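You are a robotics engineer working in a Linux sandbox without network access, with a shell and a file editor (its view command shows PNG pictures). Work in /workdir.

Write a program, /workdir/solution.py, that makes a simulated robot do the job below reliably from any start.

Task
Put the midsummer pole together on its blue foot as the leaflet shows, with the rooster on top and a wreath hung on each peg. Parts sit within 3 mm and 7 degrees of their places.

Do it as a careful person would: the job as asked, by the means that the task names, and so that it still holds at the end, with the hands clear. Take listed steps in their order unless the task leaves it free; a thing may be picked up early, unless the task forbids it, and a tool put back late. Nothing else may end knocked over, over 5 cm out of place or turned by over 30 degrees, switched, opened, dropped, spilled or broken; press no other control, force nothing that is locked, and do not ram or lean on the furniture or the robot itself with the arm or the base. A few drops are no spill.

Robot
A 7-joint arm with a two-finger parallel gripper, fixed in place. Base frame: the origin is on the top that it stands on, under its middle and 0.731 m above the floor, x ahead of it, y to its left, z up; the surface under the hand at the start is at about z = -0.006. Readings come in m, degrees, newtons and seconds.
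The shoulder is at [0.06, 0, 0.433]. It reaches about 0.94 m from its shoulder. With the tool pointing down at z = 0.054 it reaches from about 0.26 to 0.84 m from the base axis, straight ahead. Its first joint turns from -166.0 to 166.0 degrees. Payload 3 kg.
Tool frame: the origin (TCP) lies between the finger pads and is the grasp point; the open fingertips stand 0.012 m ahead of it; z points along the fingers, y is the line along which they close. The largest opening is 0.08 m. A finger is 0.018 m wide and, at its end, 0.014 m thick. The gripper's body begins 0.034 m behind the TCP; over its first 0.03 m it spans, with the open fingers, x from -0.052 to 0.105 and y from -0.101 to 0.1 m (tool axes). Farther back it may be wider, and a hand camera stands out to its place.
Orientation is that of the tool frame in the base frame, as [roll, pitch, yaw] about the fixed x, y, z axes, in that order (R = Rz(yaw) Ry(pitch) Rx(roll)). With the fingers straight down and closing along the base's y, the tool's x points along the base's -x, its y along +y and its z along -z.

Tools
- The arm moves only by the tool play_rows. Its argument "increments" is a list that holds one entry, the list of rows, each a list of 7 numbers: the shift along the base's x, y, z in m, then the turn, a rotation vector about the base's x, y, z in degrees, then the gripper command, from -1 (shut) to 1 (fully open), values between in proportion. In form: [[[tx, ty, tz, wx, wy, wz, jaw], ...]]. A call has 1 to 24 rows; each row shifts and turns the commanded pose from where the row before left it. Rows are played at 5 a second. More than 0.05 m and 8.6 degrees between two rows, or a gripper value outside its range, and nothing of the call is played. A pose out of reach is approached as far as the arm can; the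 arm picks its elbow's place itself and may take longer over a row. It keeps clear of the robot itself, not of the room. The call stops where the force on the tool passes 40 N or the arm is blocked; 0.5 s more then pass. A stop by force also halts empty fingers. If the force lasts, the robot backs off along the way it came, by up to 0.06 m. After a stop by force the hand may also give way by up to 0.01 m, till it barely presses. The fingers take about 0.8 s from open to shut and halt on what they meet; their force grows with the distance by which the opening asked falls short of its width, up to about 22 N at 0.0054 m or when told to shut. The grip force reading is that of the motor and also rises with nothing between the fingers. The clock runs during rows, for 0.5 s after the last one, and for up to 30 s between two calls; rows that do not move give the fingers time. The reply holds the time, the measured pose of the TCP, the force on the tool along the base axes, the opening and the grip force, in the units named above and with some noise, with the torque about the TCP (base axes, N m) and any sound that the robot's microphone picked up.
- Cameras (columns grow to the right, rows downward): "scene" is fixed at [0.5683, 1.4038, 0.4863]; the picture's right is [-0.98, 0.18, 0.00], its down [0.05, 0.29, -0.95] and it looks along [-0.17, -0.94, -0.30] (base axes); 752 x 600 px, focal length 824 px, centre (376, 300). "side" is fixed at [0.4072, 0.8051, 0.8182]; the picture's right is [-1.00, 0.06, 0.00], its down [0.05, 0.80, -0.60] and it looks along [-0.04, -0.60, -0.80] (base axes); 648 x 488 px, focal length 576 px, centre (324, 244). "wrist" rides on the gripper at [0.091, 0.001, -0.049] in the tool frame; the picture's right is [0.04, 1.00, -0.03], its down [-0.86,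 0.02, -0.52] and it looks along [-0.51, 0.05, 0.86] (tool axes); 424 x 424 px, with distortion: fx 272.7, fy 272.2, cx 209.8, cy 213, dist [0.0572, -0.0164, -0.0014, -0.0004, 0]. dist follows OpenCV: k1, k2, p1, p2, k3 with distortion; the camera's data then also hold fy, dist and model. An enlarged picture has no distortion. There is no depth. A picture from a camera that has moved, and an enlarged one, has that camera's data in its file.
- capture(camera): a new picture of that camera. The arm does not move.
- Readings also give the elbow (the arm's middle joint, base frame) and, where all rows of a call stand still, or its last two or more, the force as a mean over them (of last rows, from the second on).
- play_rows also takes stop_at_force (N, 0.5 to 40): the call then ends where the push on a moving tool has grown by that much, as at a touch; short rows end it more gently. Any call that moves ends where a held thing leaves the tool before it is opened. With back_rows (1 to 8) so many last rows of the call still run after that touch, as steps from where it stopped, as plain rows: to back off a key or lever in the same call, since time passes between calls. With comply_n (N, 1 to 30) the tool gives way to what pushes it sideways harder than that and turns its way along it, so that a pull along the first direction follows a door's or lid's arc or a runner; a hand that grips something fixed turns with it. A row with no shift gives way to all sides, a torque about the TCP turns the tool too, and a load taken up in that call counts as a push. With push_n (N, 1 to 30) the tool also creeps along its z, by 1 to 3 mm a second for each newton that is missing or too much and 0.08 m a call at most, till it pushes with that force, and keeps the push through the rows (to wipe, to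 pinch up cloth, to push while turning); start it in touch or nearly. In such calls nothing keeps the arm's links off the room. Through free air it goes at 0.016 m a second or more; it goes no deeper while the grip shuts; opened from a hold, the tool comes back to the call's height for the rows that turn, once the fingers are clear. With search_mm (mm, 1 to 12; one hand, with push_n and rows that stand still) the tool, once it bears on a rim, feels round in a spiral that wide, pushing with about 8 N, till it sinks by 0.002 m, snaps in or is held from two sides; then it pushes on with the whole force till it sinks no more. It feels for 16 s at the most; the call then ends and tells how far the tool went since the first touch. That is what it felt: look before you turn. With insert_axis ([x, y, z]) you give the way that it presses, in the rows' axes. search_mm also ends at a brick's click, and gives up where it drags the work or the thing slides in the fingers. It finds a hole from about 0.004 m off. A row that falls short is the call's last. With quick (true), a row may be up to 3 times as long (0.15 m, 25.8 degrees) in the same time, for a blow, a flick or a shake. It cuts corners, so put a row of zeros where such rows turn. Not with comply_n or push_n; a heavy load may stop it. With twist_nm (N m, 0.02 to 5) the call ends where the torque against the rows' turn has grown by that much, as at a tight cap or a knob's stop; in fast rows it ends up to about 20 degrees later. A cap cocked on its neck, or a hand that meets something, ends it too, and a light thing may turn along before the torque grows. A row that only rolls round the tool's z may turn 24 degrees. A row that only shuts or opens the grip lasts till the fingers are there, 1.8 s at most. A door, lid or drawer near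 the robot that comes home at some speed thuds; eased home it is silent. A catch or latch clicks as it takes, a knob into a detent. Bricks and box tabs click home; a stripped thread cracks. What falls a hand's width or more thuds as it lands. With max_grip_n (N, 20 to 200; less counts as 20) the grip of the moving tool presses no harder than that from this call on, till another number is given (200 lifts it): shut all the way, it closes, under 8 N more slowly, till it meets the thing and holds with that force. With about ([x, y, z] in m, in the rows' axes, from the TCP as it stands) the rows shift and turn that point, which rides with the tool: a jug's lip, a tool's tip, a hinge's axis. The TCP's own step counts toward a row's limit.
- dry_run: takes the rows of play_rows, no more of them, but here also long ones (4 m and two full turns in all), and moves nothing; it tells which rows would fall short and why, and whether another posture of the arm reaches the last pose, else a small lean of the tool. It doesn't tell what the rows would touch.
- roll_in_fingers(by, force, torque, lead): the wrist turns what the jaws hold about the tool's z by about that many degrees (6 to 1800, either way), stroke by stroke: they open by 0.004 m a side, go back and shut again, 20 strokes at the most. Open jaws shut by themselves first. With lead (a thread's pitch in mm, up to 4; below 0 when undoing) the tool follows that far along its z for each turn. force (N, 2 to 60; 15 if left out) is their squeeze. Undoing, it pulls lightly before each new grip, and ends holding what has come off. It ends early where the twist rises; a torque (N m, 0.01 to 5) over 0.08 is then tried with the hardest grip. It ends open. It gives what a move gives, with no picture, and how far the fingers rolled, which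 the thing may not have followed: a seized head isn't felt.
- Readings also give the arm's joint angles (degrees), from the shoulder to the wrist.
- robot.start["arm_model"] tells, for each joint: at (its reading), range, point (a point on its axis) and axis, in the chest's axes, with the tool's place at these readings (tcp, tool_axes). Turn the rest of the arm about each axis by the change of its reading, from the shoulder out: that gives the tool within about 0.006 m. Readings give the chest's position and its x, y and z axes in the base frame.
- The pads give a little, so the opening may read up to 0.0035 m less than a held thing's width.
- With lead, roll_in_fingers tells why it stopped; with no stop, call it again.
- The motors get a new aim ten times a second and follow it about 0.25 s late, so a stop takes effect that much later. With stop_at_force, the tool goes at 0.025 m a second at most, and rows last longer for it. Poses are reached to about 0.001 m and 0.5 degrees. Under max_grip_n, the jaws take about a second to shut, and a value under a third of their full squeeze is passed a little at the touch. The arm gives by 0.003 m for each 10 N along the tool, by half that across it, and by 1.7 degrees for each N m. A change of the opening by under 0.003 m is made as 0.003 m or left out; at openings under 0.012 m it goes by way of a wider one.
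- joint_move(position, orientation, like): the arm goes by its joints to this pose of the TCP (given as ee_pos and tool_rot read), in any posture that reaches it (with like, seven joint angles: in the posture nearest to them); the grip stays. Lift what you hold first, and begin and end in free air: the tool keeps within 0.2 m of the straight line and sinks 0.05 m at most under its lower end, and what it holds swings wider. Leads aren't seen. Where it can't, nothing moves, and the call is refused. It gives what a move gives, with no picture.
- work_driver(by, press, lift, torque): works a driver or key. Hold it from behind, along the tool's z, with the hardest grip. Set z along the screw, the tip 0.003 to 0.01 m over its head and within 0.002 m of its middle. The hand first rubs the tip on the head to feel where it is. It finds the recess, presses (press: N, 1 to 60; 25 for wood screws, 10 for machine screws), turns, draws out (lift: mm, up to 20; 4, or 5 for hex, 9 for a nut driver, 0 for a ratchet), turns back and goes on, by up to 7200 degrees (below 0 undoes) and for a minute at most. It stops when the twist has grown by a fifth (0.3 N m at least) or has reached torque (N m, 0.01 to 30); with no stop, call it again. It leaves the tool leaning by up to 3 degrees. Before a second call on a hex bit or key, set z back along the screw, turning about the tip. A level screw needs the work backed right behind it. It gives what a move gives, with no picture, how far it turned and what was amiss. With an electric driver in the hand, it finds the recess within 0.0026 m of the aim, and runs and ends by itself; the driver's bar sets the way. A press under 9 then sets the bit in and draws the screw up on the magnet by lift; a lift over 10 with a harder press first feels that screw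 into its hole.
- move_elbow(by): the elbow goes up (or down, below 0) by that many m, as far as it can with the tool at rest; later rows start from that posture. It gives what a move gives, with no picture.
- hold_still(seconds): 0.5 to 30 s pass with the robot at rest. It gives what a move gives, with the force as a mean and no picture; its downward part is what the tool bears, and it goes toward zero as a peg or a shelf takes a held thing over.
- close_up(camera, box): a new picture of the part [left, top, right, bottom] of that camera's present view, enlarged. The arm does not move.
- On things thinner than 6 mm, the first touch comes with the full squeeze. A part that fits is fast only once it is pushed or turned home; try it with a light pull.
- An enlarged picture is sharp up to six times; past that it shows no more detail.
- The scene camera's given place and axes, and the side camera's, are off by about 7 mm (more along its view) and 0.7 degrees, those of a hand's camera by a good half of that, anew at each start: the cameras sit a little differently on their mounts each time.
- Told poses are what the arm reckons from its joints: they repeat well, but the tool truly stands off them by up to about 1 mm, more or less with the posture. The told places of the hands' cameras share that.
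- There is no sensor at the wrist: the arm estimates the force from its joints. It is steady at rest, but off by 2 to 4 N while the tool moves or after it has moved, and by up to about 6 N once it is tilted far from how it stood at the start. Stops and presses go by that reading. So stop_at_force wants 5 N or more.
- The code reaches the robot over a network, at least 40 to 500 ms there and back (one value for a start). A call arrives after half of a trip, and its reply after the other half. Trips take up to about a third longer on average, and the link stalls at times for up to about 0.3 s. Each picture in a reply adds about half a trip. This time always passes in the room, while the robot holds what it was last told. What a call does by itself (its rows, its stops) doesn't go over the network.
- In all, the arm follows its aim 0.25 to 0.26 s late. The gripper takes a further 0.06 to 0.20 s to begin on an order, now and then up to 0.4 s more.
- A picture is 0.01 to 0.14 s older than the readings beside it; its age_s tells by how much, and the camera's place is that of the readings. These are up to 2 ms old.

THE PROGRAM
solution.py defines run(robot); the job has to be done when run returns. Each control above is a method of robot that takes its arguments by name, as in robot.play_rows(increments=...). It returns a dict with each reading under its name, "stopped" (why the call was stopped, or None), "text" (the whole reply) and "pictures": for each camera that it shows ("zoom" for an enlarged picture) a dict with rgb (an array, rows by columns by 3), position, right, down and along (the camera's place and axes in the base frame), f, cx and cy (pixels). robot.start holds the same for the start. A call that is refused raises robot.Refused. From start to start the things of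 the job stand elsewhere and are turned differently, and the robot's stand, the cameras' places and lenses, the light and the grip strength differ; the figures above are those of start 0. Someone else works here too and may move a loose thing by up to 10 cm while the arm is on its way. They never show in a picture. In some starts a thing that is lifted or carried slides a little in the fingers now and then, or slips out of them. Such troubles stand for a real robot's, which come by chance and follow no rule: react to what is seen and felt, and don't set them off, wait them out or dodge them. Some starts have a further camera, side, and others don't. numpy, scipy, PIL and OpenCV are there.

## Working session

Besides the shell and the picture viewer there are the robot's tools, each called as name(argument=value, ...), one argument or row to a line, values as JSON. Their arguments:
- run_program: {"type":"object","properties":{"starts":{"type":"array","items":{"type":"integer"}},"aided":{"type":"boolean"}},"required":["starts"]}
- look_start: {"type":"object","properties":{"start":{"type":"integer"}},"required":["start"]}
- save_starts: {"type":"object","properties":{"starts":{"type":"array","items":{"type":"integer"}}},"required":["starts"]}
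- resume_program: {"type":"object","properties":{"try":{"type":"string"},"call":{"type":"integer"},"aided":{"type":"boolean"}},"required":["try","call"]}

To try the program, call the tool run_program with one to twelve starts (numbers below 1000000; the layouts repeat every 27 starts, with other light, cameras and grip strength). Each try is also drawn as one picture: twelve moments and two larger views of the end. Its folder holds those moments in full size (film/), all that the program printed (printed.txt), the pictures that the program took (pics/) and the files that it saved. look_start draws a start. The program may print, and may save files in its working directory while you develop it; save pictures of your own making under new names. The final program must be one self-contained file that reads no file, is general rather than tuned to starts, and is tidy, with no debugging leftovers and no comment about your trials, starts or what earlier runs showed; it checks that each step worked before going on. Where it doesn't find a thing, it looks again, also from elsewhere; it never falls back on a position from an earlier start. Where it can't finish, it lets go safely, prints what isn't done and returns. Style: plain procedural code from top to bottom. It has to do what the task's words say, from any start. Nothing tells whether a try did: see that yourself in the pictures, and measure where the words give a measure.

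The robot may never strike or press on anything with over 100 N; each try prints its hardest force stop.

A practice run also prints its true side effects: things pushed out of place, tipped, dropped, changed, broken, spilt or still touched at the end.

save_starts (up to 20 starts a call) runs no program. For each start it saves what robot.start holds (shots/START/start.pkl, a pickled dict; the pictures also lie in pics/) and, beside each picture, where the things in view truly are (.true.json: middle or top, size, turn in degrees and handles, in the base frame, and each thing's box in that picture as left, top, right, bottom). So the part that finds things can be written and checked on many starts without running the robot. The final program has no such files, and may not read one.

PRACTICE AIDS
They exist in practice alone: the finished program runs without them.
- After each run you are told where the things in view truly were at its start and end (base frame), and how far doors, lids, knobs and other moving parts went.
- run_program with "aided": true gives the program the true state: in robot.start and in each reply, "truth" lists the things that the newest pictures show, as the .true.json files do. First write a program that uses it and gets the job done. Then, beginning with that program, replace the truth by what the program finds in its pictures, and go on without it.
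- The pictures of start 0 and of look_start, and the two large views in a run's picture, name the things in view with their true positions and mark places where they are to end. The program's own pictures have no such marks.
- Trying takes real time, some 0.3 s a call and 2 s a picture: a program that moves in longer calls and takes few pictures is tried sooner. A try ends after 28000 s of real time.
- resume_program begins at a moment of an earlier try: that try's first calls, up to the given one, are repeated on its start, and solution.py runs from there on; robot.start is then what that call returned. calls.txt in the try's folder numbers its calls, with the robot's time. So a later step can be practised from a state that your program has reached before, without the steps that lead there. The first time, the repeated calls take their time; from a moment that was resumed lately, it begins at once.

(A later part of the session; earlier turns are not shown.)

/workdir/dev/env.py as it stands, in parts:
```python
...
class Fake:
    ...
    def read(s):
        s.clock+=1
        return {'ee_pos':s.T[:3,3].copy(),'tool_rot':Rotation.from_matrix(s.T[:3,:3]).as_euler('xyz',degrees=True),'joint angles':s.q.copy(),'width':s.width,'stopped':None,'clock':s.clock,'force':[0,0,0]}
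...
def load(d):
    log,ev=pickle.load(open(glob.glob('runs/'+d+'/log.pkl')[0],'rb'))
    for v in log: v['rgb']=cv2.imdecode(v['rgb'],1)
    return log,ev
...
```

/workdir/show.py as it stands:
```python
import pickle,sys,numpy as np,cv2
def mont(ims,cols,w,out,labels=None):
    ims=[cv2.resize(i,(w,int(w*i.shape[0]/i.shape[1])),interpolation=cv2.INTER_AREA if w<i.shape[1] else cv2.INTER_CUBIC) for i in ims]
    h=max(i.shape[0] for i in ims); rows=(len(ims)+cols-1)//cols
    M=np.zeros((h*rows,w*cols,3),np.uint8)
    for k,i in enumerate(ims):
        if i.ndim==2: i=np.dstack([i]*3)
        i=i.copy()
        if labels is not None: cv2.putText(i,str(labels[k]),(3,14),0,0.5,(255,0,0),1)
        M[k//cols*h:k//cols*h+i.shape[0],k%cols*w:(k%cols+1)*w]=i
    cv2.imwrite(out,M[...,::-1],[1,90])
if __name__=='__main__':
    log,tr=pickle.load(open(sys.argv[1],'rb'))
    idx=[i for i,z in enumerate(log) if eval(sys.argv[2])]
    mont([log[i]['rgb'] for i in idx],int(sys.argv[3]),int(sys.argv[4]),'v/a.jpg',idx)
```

run_program(
  starts=[15,16,17,18,19,20],
  aided=true,
)

```text
start 15: the program ran to its end; ended at 820 s after 561 calls; force stops 0; side effects: none; picture: runs/020_start15/film.png
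truly, at the start (base frame, m): pole foot middle [0.426, -0.259, 0.019], turned -39.0 degrees; leafy pole middle [0.377, -0.105, 0.08], turned 129.0 degrees; spoked garland middle [0.292, -0.073, 0.006], turned 111.0 degrees; leafy crossbar middle [0.247, -0.144, 0.006], turned 135.0 degrees; pole spire middle [0.552, -0.425, 0.03], turned 68.0 degrees; gilt rooster middle [0.527, -0.302, 0.02], turned -150.0 degrees; flower wreath middle [0.49, -0.373, 0.025], turned 140.0 degrees; flower wreath middle [0.523, -0.482, 0.025], turned 115.0 degrees; midsummer pole board middle [0.423, -0.248, 0.006], turned -51.0 degrees
truly, at the end (base frame, m): pole foot middle [0.426, -0.259, 0.019], turned -39.0 degrees; leafy pole middle [0.426, -0.259, 0.092], turned -39.0 degrees; spoked garland middle [0.426, -0.26, 0.093], turned -39.0 degrees; leafy crossbar middle [0.435, -0.266, 0.148], turned 51.0 degrees; pole spire middle [0.427, -0.259, 0.187], turned -129.0 degrees; gilt rooster middle [0.427, -0.26, 0.227], turned 52.0 degrees; flower wreath middle [0.482, -0.222, 0.133], turned 56.0 degrees; flower wreath middle [0.4, -0.32, 0.133], turned -131.0 degrees; midsummer pole board middle [0.423, -0.248, 0.006], turned -51.0 degrees; midsummer pole leaflet middle [0.723, -0.086, 0.125], turned -40.0 degrees
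Trying again: the crossbar has been moved.
The midsummer pole is put together.

start 16: the program ran to its end; ended at 738 s after 514 calls; force stops 0; side effects: none; picture: runs/020_start16/film.png
truly, at the start (base frame, m): pole foot middle [0.487, 0.149, 0.02], turned 88.0 degrees; leafy pole middle [0.342, 0.205, 0.082], turned 4.0 degrees; spoked garland middle [0.28, 0.221, 0.007], turned 158.0 degrees; leafy crossbar middle [0.309, 0.081, 0.008], turned 31.0 degrees; pole spire middle [0.661, 0.239, 0.032], turned 5.0 degrees; gilt rooster middle [0.725, 0.213, 0.021], turned 135.0 degrees; flower wreath middle [0.627, 0.093, 0.027], turned 178.0 degrees; flower wreath middle [0.721, 0.115, 0.027], turned -17.0 degrees; midsummer pole board middle [0.48, 0.147, 0.007], turned -2.0 degrees; pocket diary middle [0.202, 0.369, 0.002], turned -52.0 degrees; midsummer pole leaflet middle [0.563, 0.505, 0.127], turned 1.0 degrees
truly, at the end (base frame, m): pole foot middle [0.486, 0.147, 0.02], turned 88.0 degrees; leafy pole middle [0.486, 0.147, 0.094], turned -2.0 degrees; spoked garland middle [0.487, 0.147, 0.094], turned -1.0 degrees; leafy crossbar middle [0.486, 0.158, 0.15], turned 178.0 degrees; pole spire middle [0.486, 0.147, 0.189], turned -1.0 degrees; gilt rooster middle [0.486, 0.147, 0.228], turned 178.0 degrees; flower wreath middle [0.55, 0.163, 0.135], turned -180.0 degrees; flower wreath middle [0.423, 0.167, 0.135], turned 176.0 degrees; midsummer pole board middle [0.479, 0.145, 0.007], turned -1.0 degrees
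truly, parts that move: disc player play key slides from 0 (shut) to 2 (open) mm: -0 at the start, -0 to -0 on the way, -0 at the end; disc player lid turns from 0 (shut) to 75 (open) degrees: -0 at the start, -0 to -0 on the way, -0 at the end
The midsummer pole is put together.

start 17: the program ran to its end; ended at 1017 s after 781 calls; force stops 0; side effects: none; picture: runs/020_start17/film.png
truly, at the start (base frame, m): pole foot middle [0.163, -0.438, 0.025], turned -99.0 degrees; leafy pole middle [0.233, -0.279, 0.086], turned 92.0 degrees; spoked garland middle [0.235, -0.148, 0.012], turned 114.0 degrees; leafy crossbar middle [0.084, -0.235, 0.012], turned 81.0 degrees; pole spire middle [0.235, -0.449, 0.036], turned 105.0 degrees; gilt rooster middle [0.215, -0.626, 0.026], turned 125.0 degrees; flower wreath middle [0.129, -0.564, 0.031], turned -94.0 degrees; flower wreath middle [0.089, -0.652, 0.031], turned 91.0 degrees; midsummer pole leaflet middle [0.483, -0.471, 0.132], turned -84.0 degrees; midsummer pole board middle [0.157, -0.427, 0.012], turned -90.0 degrees; disc player play key middle [0.558, -0.192, 0.039], slid to -0.0 (shut 0.0, open 0.002); pocket diary middle [0.432, -0.057, 0.007], turned -15.0 degrees
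truly, at the end (base frame, m): pole foot middle [0.163, -0.438, 0.025], turned -99.0 degrees; leafy pole middle [0.163, -0.438, 0.098], turned 81.0 degrees; spoked garland middle [0.163, -0.437, 0.099], turned -9.0 degrees; leafy crossbar middle [0.165, -0.427, 0.154], turned 171.0 degrees; pole spire middle [0.235, -0.449, 0.036], turned 105.0 degrees; gilt rooster middle [0.215, -0.626, 0.026], turned 125.0 degrees; flower wreath middle [0.129, -0.564, 0.031], turned -94.0 degrees; flower wreath middle [0.089, -0.652, 0.031], turned 91.0 degrees; midsummer pole leaflet middle [0.483, -0.471, 0.132], turned -84.0 degrees; midsummer pole board middle [0.157, -0.427, 0.012], turned -90.0 degrees
truly, parts that move: disc player play key slides from 0 (shut) to 2 (open) mm: -0 at the start, -0 to -0 on the way, -0 at the end; disc player lid turns from 0 (shut) to 75 (open) degrees: -0 at the start, -0 to -0 on the way, -0 at the end
Trying again: there is no way to grip the spire.
Trying again: there is no way to grip the spire.
Trying again: there is no way to grip the spire.
Trying again: there is no way to grip the spire.
Trying again: there is no way to grip the spire.
Trying again: there is no way to grip the spire.
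Trying again: there is no way to grip the spire.
Trying again: there is no way to grip the spire.
Trying again: there is no way to grip the spire.
Trying again: there is no way to grip the spire.
Trying again: there is no way to grip the spire.
Trying again: there is no way to grip the spire.
Trying again: there is no way to grip the spire.
Trying again: there is no way to grip the spire.
Not done: the spire, the rooster, the first wreath, the second wreath.

start 18: the program ran to its end; ended at 684 s after 500 calls; force stops 0; side effects: none; picture: runs/020_start18/film.png
truly, at the start (base frame, m): pole foot middle [0.415, 0.152, 0.021], turned 42.0 degrees; leafy pole middle [0.27, 0.185, 0.083], turned 19.0 degrees; spoked garland middle [0.369, 0.253, 0.008], turned 25.0 degrees; leafy crossbar middle [0.226, 0.095, 0.009], turned -6.0 degrees; pole spire middle [0.561, 0.171, 0.033], turned -61.0 degrees; gilt rooster middle [0.504, 0.25, 0.022], turned 132.0 degrees; flower wreath middle [0.565, 0.138, 0.028], turned -174.0 degrees; flower wreath middle [0.657, 0.148, 0.028], turned -174.0 degrees; midsummer pole board middle [0.413, 0.171, 0.008], turned 6.0 degrees
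truly, at the end (base frame, m): pole foot middle [0.415, 0.152, 0.021], turned 42.0 degrees; leafy pole middle [0.414, 0.152, 0.095], turned 42.0 degrees; spoked garland middle [0.415, 0.152, 0.095], turned -138.0 degrees; leafy crossbar middle [0.406, 0.145, 0.151], turned -48.0 degrees; pole spire middle [0.414, 0.152, 0.19], turned 131.0 degrees; gilt rooster middle [0.415, 0.152, 0.229], turned -50.0 degrees; flower wreath middle [0.358, 0.187, 0.135], turned -48.0 degrees; flower wreath middle [0.444, 0.092, 0.136], turned 133.0 degrees; midsummer pole board middle [0.413, 0.171, 0.008], turned 6.0 degrees
The midsummer pole is put together.

start 19: the program ran to its end; ended at 849 s after 598 calls; force stops 0; side effects: none; picture: runs/020_start19/film.png
truly, at the start (base frame, m): pole foot middle [0.091, -0.386, 0.023], turned -79.0 degrees; leafy pole middle [0.176, -0.272, 0.084], turned 10.0 degrees; spoked garland middle [0.168, -0.208, 0.01], turned 99.0 degrees; leafy crossbar middle [0.048, -0.242, 0.01], turned 94.0 degrees; pole spire middle [0.21, -0.494, 0.034], turned -103.0 degrees; gilt rooster middle [0.203, -0.322, 0.024], turned -118.0 degrees; flower wreath middle [0.088, -0.569, 0.029], turned 111.0 degrees; flower wreath middle [0.099, -0.665, 0.029], turned 82.0 degrees; midsummer pole board middle [0.142, -0.418, 0.01], turned -82.0 degrees; midsummer pole leaflet middle [0.463, -0.434, 0.13], turned -90.0 degrees
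truly, at the end (base frame, m): pole foot middle [0.091, -0.386, 0.023], turned -79.0 degrees; leafy pole middle [0.091, -0.386, 0.096], turned 11.0 degrees; spoked garland middle [0.091, -0.386, 0.097], turned 101.0 degrees; leafy crossbar middle [0.08, -0.389, 0.152], turned -79.0 degrees; pole spire middle [0.091, -0.387, 0.191], turned 10.0 degrees; gilt rooster middle [0.091, -0.387, 0.231], turned -80.0 degrees; flower wreath middle [0.083, -0.453, 0.137], turned 101.0 degrees; flower wreath middle [0.06, -0.327, 0.137], turned -73.0 degrees; midsummer pole board middle [0.142, -0.419, 0.01], turned -82.0 degrees
truly, parts that move: disc player play key slides from 0 (shut) to 2 (open) mm: -0 at the start, -0 to -0 on the way, -0 at the end; disc player lid turns from 0 (shut) to 75 (open) degrees: -0 at the start, -0 to -0 on the way, -0 at the end
Trying again: the first wreath did not sit well.
Trying again: the first wreath did not sit well.
The midsummer pole is put together.

start 20: the program ran to its end; ended at 668 s after 521 calls; force stops 0; side effects: none; picture: runs/020_start20/film.png
truly, at the start (base frame, m): pole foot middle [0.48, -0.174, 0.017], turned -112.0 degrees; leafy pole middle [0.373, -0.025, 0.079], turned -135.0 degrees; spoked garland middle [0.266, 0.062, 0.004], turned 73.0 degrees; leafy crossbar middle [0.272, -0.056, 0.005], turned 107.0 degrees; pole spire middle [0.447, -0.051, 0.029], turned -42.0 degrees; gilt rooster middle [0.639, -0.288, 0.018], turned -99.0 degrees; flower wreath middle [0.528, -0.273, 0.024], turned -41.0 degrees; flower wreath middle [0.594, -0.351, 0.024], turned 140.0 degrees; disc player play key middle [0.505, 0.303, 0.031], slid to -0.0 (shut 0.0, open 0.002);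 midsummer pole leaflet middle [0.664, 0.069, 0.124], turned -37.0 degrees; folded glasses middle [0.442, 0.416, 0.053], turned -8.0 degrees; disc player middle [0.478, 0.397, 0.01], turned -36.0 degrees; disc player lid middle [0.444, 0.419, 0.026], turned to -0.0 degrees (shut 0.0, open 75.0); radio aerial tip middle [0.492, 0.549, 0.406], slid to 0.0 (shut 0.0, open 0.17); pocket diary middle [0.248, 0.315, -0.001], turned -20.0 degrees; mobile phone middle [0.688, 0.29, -0.004], turned 54.0 degrees
truly, at the end (base frame, m): pole foot middle [0.481, -0.174, 0.017], turned -112.0 degrees; leafy pole middle [0.481, -0.174, 0.091], turned -22.0 degrees; spoked garland middle [0.481, -0.174, 0.091], turned -22.0 degrees; leafy crossbar middle [0.477, -0.184, 0.147], turned -22.0 degrees; pole spire middle [0.481, -0.174, 0.186], turned 68.0 degrees; gilt rooster middle [0.48, -0.174, 0.225], turned -23.0 degrees; flower wreath middle [0.533, -0.216, 0.132], turned -23.0 degrees; flower wreath middle [0.415, -0.166, 0.132], turned 156.0 degrees; midsummer pole board middle [0.444, -0.158, 0.004], turned -40.0 degrees
truly, parts that move: disc player play key slides from 0 (shut) to 2 (open) mm: -0 at the start, -0 to -0 on the way, -0 at the end; disc player lid turns from 0 (shut) to 75 (open) degrees: -0 at the start, -0 to -0 on the way, -0 at the end; radio aerial tip slides from 0 (shut) to 170 (open) mm: 0 at the start, 0 to 0 on the way, 0 at the end
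The midsummer pole is put together.
```

```bash
cd /workdir && grep -n "plan\|facing\|Trying" runs/020_start17/out.txt | head -12; echo; grep -n -A45 "locate first" runs/020_start19/out.txt | cut -c1-260
```

```text
4:[83]   plan 0.1 h240 t0 h247 t0 [ -0.   0. 147.] cpu 0
12:[151]   plan 18.8 h243 t45 h157 t45 [-2.47  0.   15.46] cpu 1
22:facing cpu 34
24:[284]   plan 6.3 h168 t15 h244 t15 [-22.2    0.    18.21] cpu 1
32:[356]   plan inf cpu 2
33:Trying again: there is no way to grip the spire.
36:[401]   plan inf cpu 2
37:Trying again: there is no way to grip the spire.
40:[455]   plan inf cpu 2
41:Trying again: there is no way to grip the spire.
44:[504]   plan inf cpu 2
45:Trying again: there is no way to grip the spire.

47:[537] locate first wreath [-0.2 -0.6  2.8] [0.4 0.1 0.3] [0.79 0.79] cpu 1
48-[537]   plan 11.6 h6 t13 h211 t-15 [22.04 21.53 -2.82] cpu 12
49-[574]   picked, width 8.4 [ 9.2 -1.4  2.6] [  0.1   0.9 -20.8]
50-[585]   e49 grip [-5.8 3.6 0. ] [-5.4 0.5 -4. ] 31 [0.45 0.45]  st[ 1.  0.1 -0.4 0.2 0.3 0.2 0.7 -0.9 -1.4 0.5][0.83 0.76] at [ 3.7 -32.9  8. ]
51-[585]   e51 grip [-0.1 0.  0. ] [-0.2 0.2 -0.3] 31 [0.46 0.49]  st[ 1.1 0.1 -0.5 0.2 0.2 0.2 0.8 -0.7 -0.1 -0.1][0.85 0.75] at [ 3.7 -32.9  7.9]
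52-[598]   e53 grip [-0.5 3.3 0.7] [ 5.7 0.7 -8.2] 31 [0.45 0.58]  st[ 0.1 -0.1 0.  0.1 0.2 0.3 0.6 -0.2 0.7 0.3][0.85 0.77] at [ 0.4 -19.2  5.1]
53-[598]   e55 grip [3.1 0.8 0.1] [-2.6 3.4 0.7] 31 [0.43 0.61]  st[-1.1 -0.6 0.9 0.  0.3 0.1 0.5 0.1 1.7 0.9][0.85 0.75] at [ -1.2 -18.3  3.6]
54-[611]   e57 grip [0.2 0.5 0.1] [-0.4 -0.4 -1. ] 1 [0.44 0.67]  st[-1.3 -0.4 0.9 -0.2 0.3 -0.1 0.6 0.5 0.3 0.1][0.84 0.85] at [ 0.3 -22.4  7.4]
55-[642]   e58 inspect first wreath err [-1.  -0.6  1.8] [-1.8  0.4 -1.4] ga[0.74 0.72]0.5/1 cr[0.66 0.67]0.4/1 sp[0.77 0.72]0.7/2 ro[0.53 0.44]0.8/1 fi[0.81 0.78]1.7/9
56-      true: fi[180 -35  26]-169 se[-67 -19 132]10
57-Trying again: the first wreath did not sit well.
58-[664]   e60 grip [-1. -1.3 -0.2] [ 0.2 -0.8 1.8] 31 [0.46 0.62]  st[-2.  0.5 -0.1 0.1 0.  0.1 0.8 0.5 0.2 -0.8][0.83 0.82] at [ 2.6 -39.  6.4]
59-[673]   e62 grip [ 0.5 0.1 -0.6] [-0.2 0.4 0.1] 1 [0.43 0.66]  st[-2.2 0.  0.3 -0.3 0.  0.2 0.6 1.  0.3 0.1][0.83 0.85] at [ -0.3 -21.9  7.2]
60-[705]   e63 inspect first wreath err [-0.4 -0.9  2.2] [-1.6 -0.3 -0.5] ga[0.72 0.74]0.5/1 cr[0.68 0.67]0.3/2 sp[0.71 0.72]0.5/2 ro[0.49 0.46]0.8/1 fi[0.78 0.78]1.6/8
61-      true: fi[180 -36  26]-169 se[-67 -21 131]8
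62-Trying again: the first wreath did not sit well.
63-[731]   e65 grip [-1.2 -0.1 0.1] [ 0.5 -0.1 -0.6] 31 [0.49 0.62]  st[-2.3 0.8 -0.2 0. -0.5 2.2 1.1 0. -1.7 0.2][0.79 0.81] at [ -1.3 -39.9  3.3]
64-[740]   e67 grip [0.1 0.1 0. ] [-0.3 -0.1 0. ] 1 [0.43 0.65]  st[-2.4 0.6 0. -0.2 -0.4 2.  1.1 0.3 0.7 0.3][0.78 0.84] at [ 0.1 -23.  7.2]
65-[769]   e68 inspect first wreath err [-0.7 -0.4  2.2] [-1.8 -2.6  1.9] ga[0.75 0.73]0.4/0 cr[0.66 0.67]0.7/2 sp[0.7  0.71]0.7/2 ro[0.45 0.45]0.9/0 fi[0.78 0.78]1.9/7
66-      true: fi[179 -36  26]-169 se[-68 -19 130]5
67-[784] locate second wreath [-0.5 -1.1  1.8] [ 0.3  0.1 -0.4] [0.78 0.78] cpu 1
68-[784]   plan 3.8 h17 t0 h7 t-42 [27.35 15.22 -0.  ] cpu 2
69-[811]   picked, width 8.4 [0.2 0.1 3.2] [ 0.8  0.4 -0.7]
70-[815]   e73 grip [0. 0.6 0.1] [-0.9 -0.2 -0.6] 1 [0.   0.78]  st[ 1.4 0.9 0.3 -0.1 0.1 -0.1 0.2 0.1 -1.6 -0.6][0.81 0.8 ] at [ -0.9 -38.7  6.6]
71-[820]   e75 grip [-0.4 0.  0.5] [-0.1 0.7 0.2] 1 [0.   0.84]  st[ 2.6 -0.3 0.3 -0.1 -0.3 -0.3 0.7 -0.4 -0.5 0. ][0.81 0.79] at [ -1. -22.8  6.8]
72-[845]   e76 inspect second wreath err [-0.5 -0.3  2.3] [0.3 0.  0.3] ga[0.72 0.71]0.5/0 cr[0.74 0.73]0.3/1 sp[0.76 0.75]0.2/1 ro[0.6 0.4]0.2/1 fi[0.78 0.72]0.8/6 se[0.72 0.78]2.4/0
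73-      true: po[ 0  0 11]90 ga[ 0  0 87]-179 cr[  1   0 141]0 sp[  1   0 156]89 ro[  2   0 207]0 fi[ 64 -20 134]-179 se[-64 -20 134]6
74-The midsummer pole is put together.
```

View /workdir/runs/020_start17/film.png

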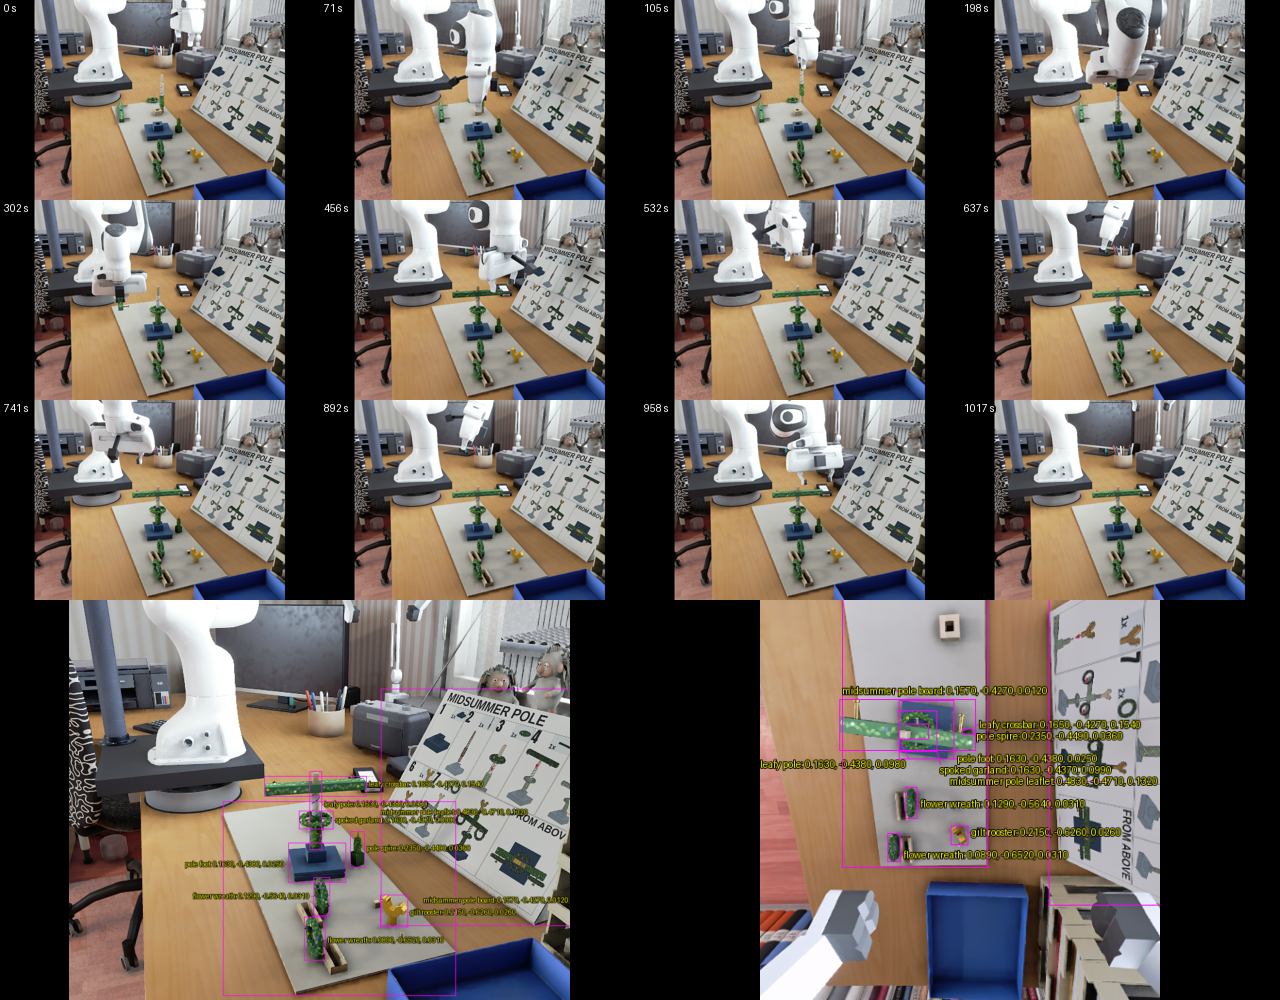

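```bash
cd /workdir && cat dev/env.py | head -60; cat > dev/t13.py <<'EOF'
exec(open('dev/env.py').read())
log,ev=pickle.load(open('runs/020_start19/log.pkl','rb'))
vs=[v for v in log if 'first wreath' in v['tag'] and v['clock']>590 and v['clock']<710]
print([(v['id'],v['camera'][0],round(v['clock'])) for v in vs])
ims=[cv2.resize(cv2.imdecode(v['rgb'],1),(380,380))[...,::-1] for v in vs if v['camera']=='wrist'][:12]
while len(ims)%4: ims.append(ims[0]*0)
cv2.imwrite('v/a.jpg',np.vstack([np.hstack(ims[i:i+4]) for i in range(0,len(ims),4)]))
EOF
python3 - < dev/t13.py; grep -n "^ *4[0-9][0-9]" runs/020_start19/calls.txt | sed -n 1,3p | cut -c1-200
```

```text
import glob
for f in sorted(glob.glob('/workdir/src/*.py')): exec(compile(open(f).read(),f,'exec'))
import pickle,time,sys
from show import mont
np.set_printoptions(precision=2,suppress=True,linewidth=200)
def draw(view,kind,pose,im=None,k=2,col=(255,0,0)):
    s=outline(view,kind,pose,view.get('others',[]))
    if im is None: im=cv2.resize(view['rgb'],None,fx=k,fy=k,interpolation=cv2.INTER_CUBIC)
    for p in pixels(view,carry(pose,s[:,:3])): cv2.circle(im,tuple((((p+0.5)*k-0.5)*16).astype(int)),24,col,-1,cv2.LINE_AA,4)
    return im
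import json,os
NAMES={'pole foot':'foot','leafy pole':'pole','spoked garland':'garland','leafy crossbar':'crossbar','pole spire':'spire','gilt rooster':'rooster','flower wreath':'wreath'}
def truepose(t):
    k=NAMES[t['name']]; c=np.array(t['centre'])
    T=frame(c)@about('z',t['yaw'])
    if k=='wreath': return T@about('x',90)
    return T@at(*dict(foot=(0,0,-20),pole=(0,0,-81.5),garland=(0,0,-7),crossbar=(0,11,-7.5),spire=(0,0,-31.5),rooster=(0.7,0,-21))[k])
def trueposes(things):
    out={};ws=0
    for t in things:
        if t['name'] in NAMES:
            n=NAMES[t['name']]
            if n=='wreath': n=['first','second'][ws]+' wreath'; ws+=1
            out[n]=truepose(t)
    return out
def shot(s):
    st=pickle.load(open(f'shots/{s}/start.pkl','rb'))
    best={}
    for c in ('scene','side'):
        p=trueposes(json.load(open(f'shots/{s}/pics/000_{c}.true.json'))['things'])
        if len(p)>len(best): best=p
    return st,best
class Fake:
    class Refused(Exception): pass
    def __init__(s,st): s.start=st; s.T=pose_read(st); s.q=np.array(st['joint angles'],float); s.width=0.08; s.clock=0; s.n=0
    def read(s):
        s.clock+=1
        return {'ee_pos':s.T[:3,3].copy(),'tool_rot':Rotation.from_matrix(s.T[:3,:3]).as_euler('xyz',degrees=True),'joint angles':s.q.copy(),'width':s.width,'stopped':None,'clock':s.clock,'force':[0,0,0]}
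    def joint_move(s,position,orientation,like):
        s.T=pose_read({'ee_pos':position,'tool_rot':orientation}); s.q=np.array(like); s.n+=1; return s.read()
def fake_world(s,poses=None):
    st,tr=shot(s); r=Fake(st); tr=poses or tr
    w=dict(robot=r,reading=st,opening=0.08,held=None,grip=None,clutter=np.zeros((0,3)),poses=tr,ground=tr['foot'][2,3],mount=inverse(pose_read(st))@told_pose(st['pictures']['wrist']),fixes={c:np.eye(4) for c in st['pictures']})
    w.update({'stack':['foot'],'failed grips':[],'fittings':np.zeros((0,3)),'chance':np.random.default_rng(0)})
    P=np.array([p[:2,3] for p in tr.values()]); m=P.mean(0); u=np.linalg.svd(P-m)[2][0]; q=(P-m)@u; w['strip']=(m+u*q.min(),m+u*q.max())
    return w
def put(w,T):
    r=w['robot']; r.T=T; r.q=posture(w,T); w['reading']=r.read()
def load(d):
    log,ev=pickle.load(open(glob.glob('runs/'+d+'/log.pkl')[0],'rb'))
    for v in log: v['rgb']=cv2.imdecode(v['rgb'],1)
    return log,ev
def overlay(w,v):
    im=None
    for n in w['poses']:
        P=v['tool']@w['grip'] if n==w['held'] else w['poses'][n]
        im=draw(with_others(w,v,n),kind_of(n),eye(w,v)@P,im,col=(255,0,0) if n in w.get('stack',w.get('mounted')) else (255,0,255))
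    return im
[(91, 's', 598), (92, 'w', 598), (93, 's', 611), (94, 'w', 611), (95, 'w', 638), (96, 'w', 638), (97, 'w', 642), (98, 'w', 642), (99, 's', 664), (100, 'w', 664), (101, 's', 673), (102, 'w', 673), (103, 'w', 701), (104, 'w', 701), (105, 'w', 705), (106, 'w', 705)]
400:400 569.7 s play_rows
401:401 571.2 s play_rows
402:402 573.9 s play_rows
```

View /workdir/v/a.jpg

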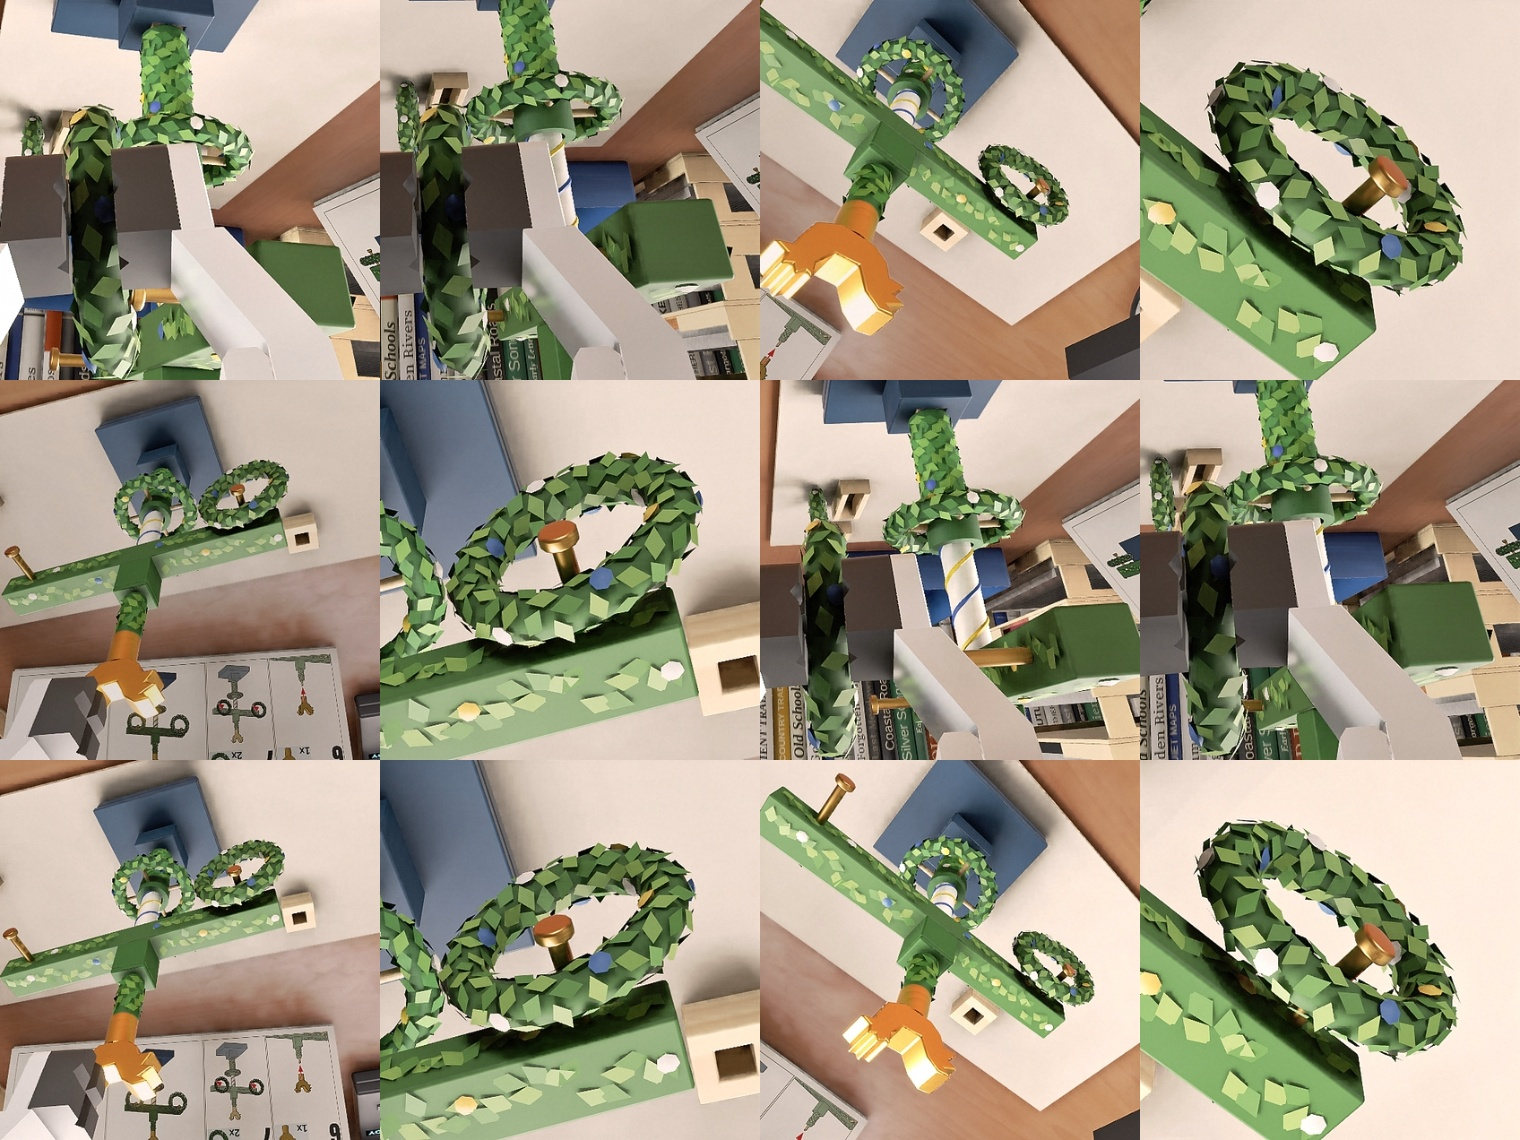

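```bash
cd /workdir && for d in runs/018* runs/019* runs/020*; do echo $d; awk '/locate (first|second)/{f=1} f&&/plan|picked/{printf "%s | ", $0} f&&/inspect/{n=split($0,a," "); printf "-> %s\n", a[n]}' $d/out.txt | sed 's/\[[0-9]*\] *//g;s/  */ /g' | cut -c1-200; done
```

```text
runs/018_start1
plan 4.5 h172 t16 h321 t-45 [-22.48 21.78 0. ] cpu 3 | picked, width 8.4 [-0.5 0.7 1.6] [ 0.6 0.8 -0.2] | -> ]1.7/1
plan 8.0 h351 t-3 h305 t58 [-21.35 9.72 0. ] cpu 4 | picked, width 9.1 [0.4 0.1 1.6] [2.1 1.6 0.5] | -> 0.81]0.9/1
runs/018_start11
plan 9.6 h330 t-12 h248 t60 [19.15 13.93 0. ] cpu 6 | picked, width 8.9 [-0.5 -0.3 1. ] [-1.2 -3.9 -0.1] | -> ]2.3/1
-> 0.75]1.9/1
plan inf cpu 1 | -> ]5.6/1
plan inf cpu 1 | -> 0.07]3.3/2
plan inf cpu 1 | -> 0.09]5.5/3
plan inf cpu 1 | -> 0.04]4.3/3
plan inf cpu 1 | -> 0.74]2.2/1
-> 0.76]3.2/1
-> 0.77]2.0/2
plan 18.0 h88 t45 h88 t45 [38.47 -0. 20.96] cpu 0 | -> 0.74]2.1/3
plan inf cpu 0 | -> 0.71]3.3/4
-> 0.79]1.2/4
plan inf cpu 0 | -> 0.7]1.0/4
-> 0.72]2.0/5
plan 24.7 h88 t45 h88 t45 [38.47 0. 20.96] cpu 0 | -> 0.77]1.5/1
plan 20.8 h88 t45 h88 t45 [38.47 0. 20.96] cpu 0 | -> 0.76]3.4/6
plan 23.3 h88 t45 h88 t45 [38.47 0. 20.96] cpu 0 | -> ]6.1/2
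plan inf cpu 0 | 
runs/018_start2
plan 13.1 h247 t-29 h267 t-30 [ 0. 3.46 -2. ] cpu 9 | picked, width 52.1 [0.4 0.1 2.1] [-0.2 1.9 -0.2] | -> 0.73]2.2/1
plan 4.1 h167 t-1 h358 t-42 [27.35 15.22 -0. ] cpu 2 | picked, width 8.6 [0.2 0.9 2.4] [ 0.1 -1.2 0.4] | -> 0.72]0.7/2
-> 0.69]1.3/1
-> 0.75]1.6/1
runs/018_start6
plan 16.0 h111 t46 h202 t43 [ 1.56 5.81 -6.01] cpu 12 | picked, width 53.7 [ 1.3 -0.7 -2.3] [ 1.9 -2.5 -0.7] | -> 0.74]1.5/0
plan 20.1 h189 t32 h248 t72 [-25.25 12.99 -2.06] cpu 12 | picked, width 10.8 [ 5.7 -7. 2. ] [-0.5 0.5 22.4] | -> 0.76]1.3/1
runs/019_start10
plan 4.4 h353 t-2 h326 t60 [-22.1 8.5 -0. ] cpu 1 | picked, width 9.0 [ 0.5 -0.2 1. ] [ 1.3 1. -0. ] | plan 4.5 h172 t3 h326 t60 [21.35 9.72 -0. ] cpu 1 | picked, width 9.0 [0.4 0.5 0.4] [3.6 3. 0.3] 
plan 3.8 h353 t-16 h336 t-43 [-30.35 7.62 -0. ] cpu 2 | picked, width 8.5 [ 0.3 -0.1 0.6] [ 1.4 1.8 -0. ] | -> 0.75]1.6/1
runs/019_start12
plan 4.5 h176 t30 h341 t-45 [16.07 26.85 0. ] cpu 3 | picked, width 8.4 [-0.1 0.4 0.2] [-0.4 -0.5 1.2] | -> 0.81]1.3/1
plan 9.1 h87 t15 h245 t16 [0. 3.86 1.04] cpu 6 | picked, width 51.9 [-0.7 1.4 0.5] [-1. -1.1 0.7] | -> 0.77]1.3/2
runs/019_start13
plan 3.9 h168 t-2 h345 t-45 [-27.35 15.22 -0. ] cpu 2 | picked, width 8.4 [-0.6 0.1 1.8] [-3.2 -2.6 -0.6] | -> 0.83]2.1/1
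plan 11.4 h272 t-31 h65 t-29 [-1.35 5.05 9.95] cpu 7 | picked, width 52.8 [-0.6 0.6 1.1] [-1.6 -3. 0.5] | -> 0.73]4.1/2
-> 0.78]3.6/3
-> 0.78]3.6/2
-> 0.77]3.6/2
-> 0.77]3.7/2
-> 0.77]3.7/2
-> 0.77]3.7/2
-> 0.78]3.7/2
-> 0.77]3.7/2
-> 0.77]3.8/2
-> 0.77]3.6/2
-> 0.78]3.7/2
-> 0.77]3.7/2
-> 0.76]3.6/2
runs/019_start14
plan 4.8 h348 t-14 h330 t-60 [29.6 13.34 0. ] cpu 2 | picked, width 8.4 [-0.7 -0.9 -0.1] [-1.2 -1.3 0.2] | -> 0.76]1.7/1
plan 9.4 h86 t1 h46 t0 [0. 9.5 6. ] cpu 6 | picked, width 51.8 [-0.5 -0.4 1.3] [-1. -2.1 0.5] | -> 0.79]0.6/1
runs/019_start7
plan 9.8 h265 t-30 h239 t-30 [ 0. 5.23 -9.95] cpu 6 | picked, width 52.2 [-0.2 -0.4 1.2] [ 1.4 1.8 -1.2] | -> 0.72]2.5/1
plan 3.4 h359 t0 h157 t70 [21.35 9.72 0. ] cpu 1 | picked, width 8.9 [0.1 0.6 1.2] [-0.4 1. 0.1] | -> 0.72]1.2/2
runs/019_start8
plan 14.9 h203 t31 h346 t-59 [ 5.99 31.94 -3.75] cpu 11 | picked, width 8.4 [ 8.1 -6.6 2.3] [-2.7 2. -4.1] | -> 0.81]1.6/4
plan 8.5 h192 t0 h312 t56 [22.1 8.5 -0. ] cpu 4 | picked, width 9.1 [-0.5 0.5 1. ] [ 0.5 -1.1 0.1] | -> 0.77]1.6/1
plan 0.2 h322 t0 h322 t0 [ 0. 0. 28.] cpu 0 | -> 0.8]1.3/1
runs/020_start15
plan 8.5 h339 t1 h96 t60 [-21.35 9.72 -0. ] cpu 4 | picked, width 8.9 [-0.2 -0.3 1.4] [-2.1 -1.1 0.2] | -> 0.81]1.0/1
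plan 8.5 h0 t-31 h256 t56 [-14.89 18.41 0. ] cpu 4 | picked, width 8.9 [-0.4 -0.3 0.3] [1.1 1.2 0.5] | -> 0.79]0.8/1
runs/020_start16
plan 3.8 h349 t-10 h341 t-46 [-30.35 7.62 0. ] cpu 2 | picked, width 8.3 [0.6 1.2 3.5] [-0.5 -6.5 -0.7] | -> 0.73]2.0/1
plan 7.7 h243 t-30 h62 t-31 [-1.35 5.05 9.95] cpu 4 | picked, width 53.1 [-0.5 -0.2 2.8] [-0.2 -0.2 -0.5] | -> 0.75]0.9/4
runs/020_start17
runs/020_start18
plan 9.6 h171 t17 h276 t60 [-24.3 8.21 0. ] cpu 5 | picked, width 8.6 [-1. 0.7 3.5] [-0.3 2. -0.5] | -> 0.81]0.9/1
plan 8.8 h173 t-2 h120 t58 [22.1 8.5 -0. ] cpu 5 | picked, width 9.0 [-0.4 0.4 2.3] [ 0.3 -2.1 0.2] | -> 0.79]1.0/0
runs/020_start19
plan 11.6 h6 t13 h211 t-15 [22.04 21.53 -2.82] cpu 12 | picked, width 8.4 [ 9.2 -1.4 2.6] [ 0.1 0.9 -20.8] | -> 0.78]1.7/9
-> 0.78]1.6/8
-> 0.78]1.9/7
plan 3.8 h17 t0 h7 t-42 [27.35 15.22 -0. ] cpu 2 | picked, width 8.4 [0.2 0.1 3.2] [ 0.8 0.4 -0.7] | -> 0.78]2.4/0
runs/020_start20
plan 9.5 h263 t-31 h274 t-30 [ 0. 5.23 -9.95] cpu 5 | picked, width 51.7 [-1. -0.2 0.3] [ 2.5 1.5 -0.4] | -> 0.73]2.2/2
plan 4.4 h349 t-13 h1 t-55 [29.6 13.34 -0. ] cpu 3 | picked, width 8.1 [-0.1 0.4 0.3] [-1.7 -1.4 -0.5] | -> 0.77]2.2/1
```

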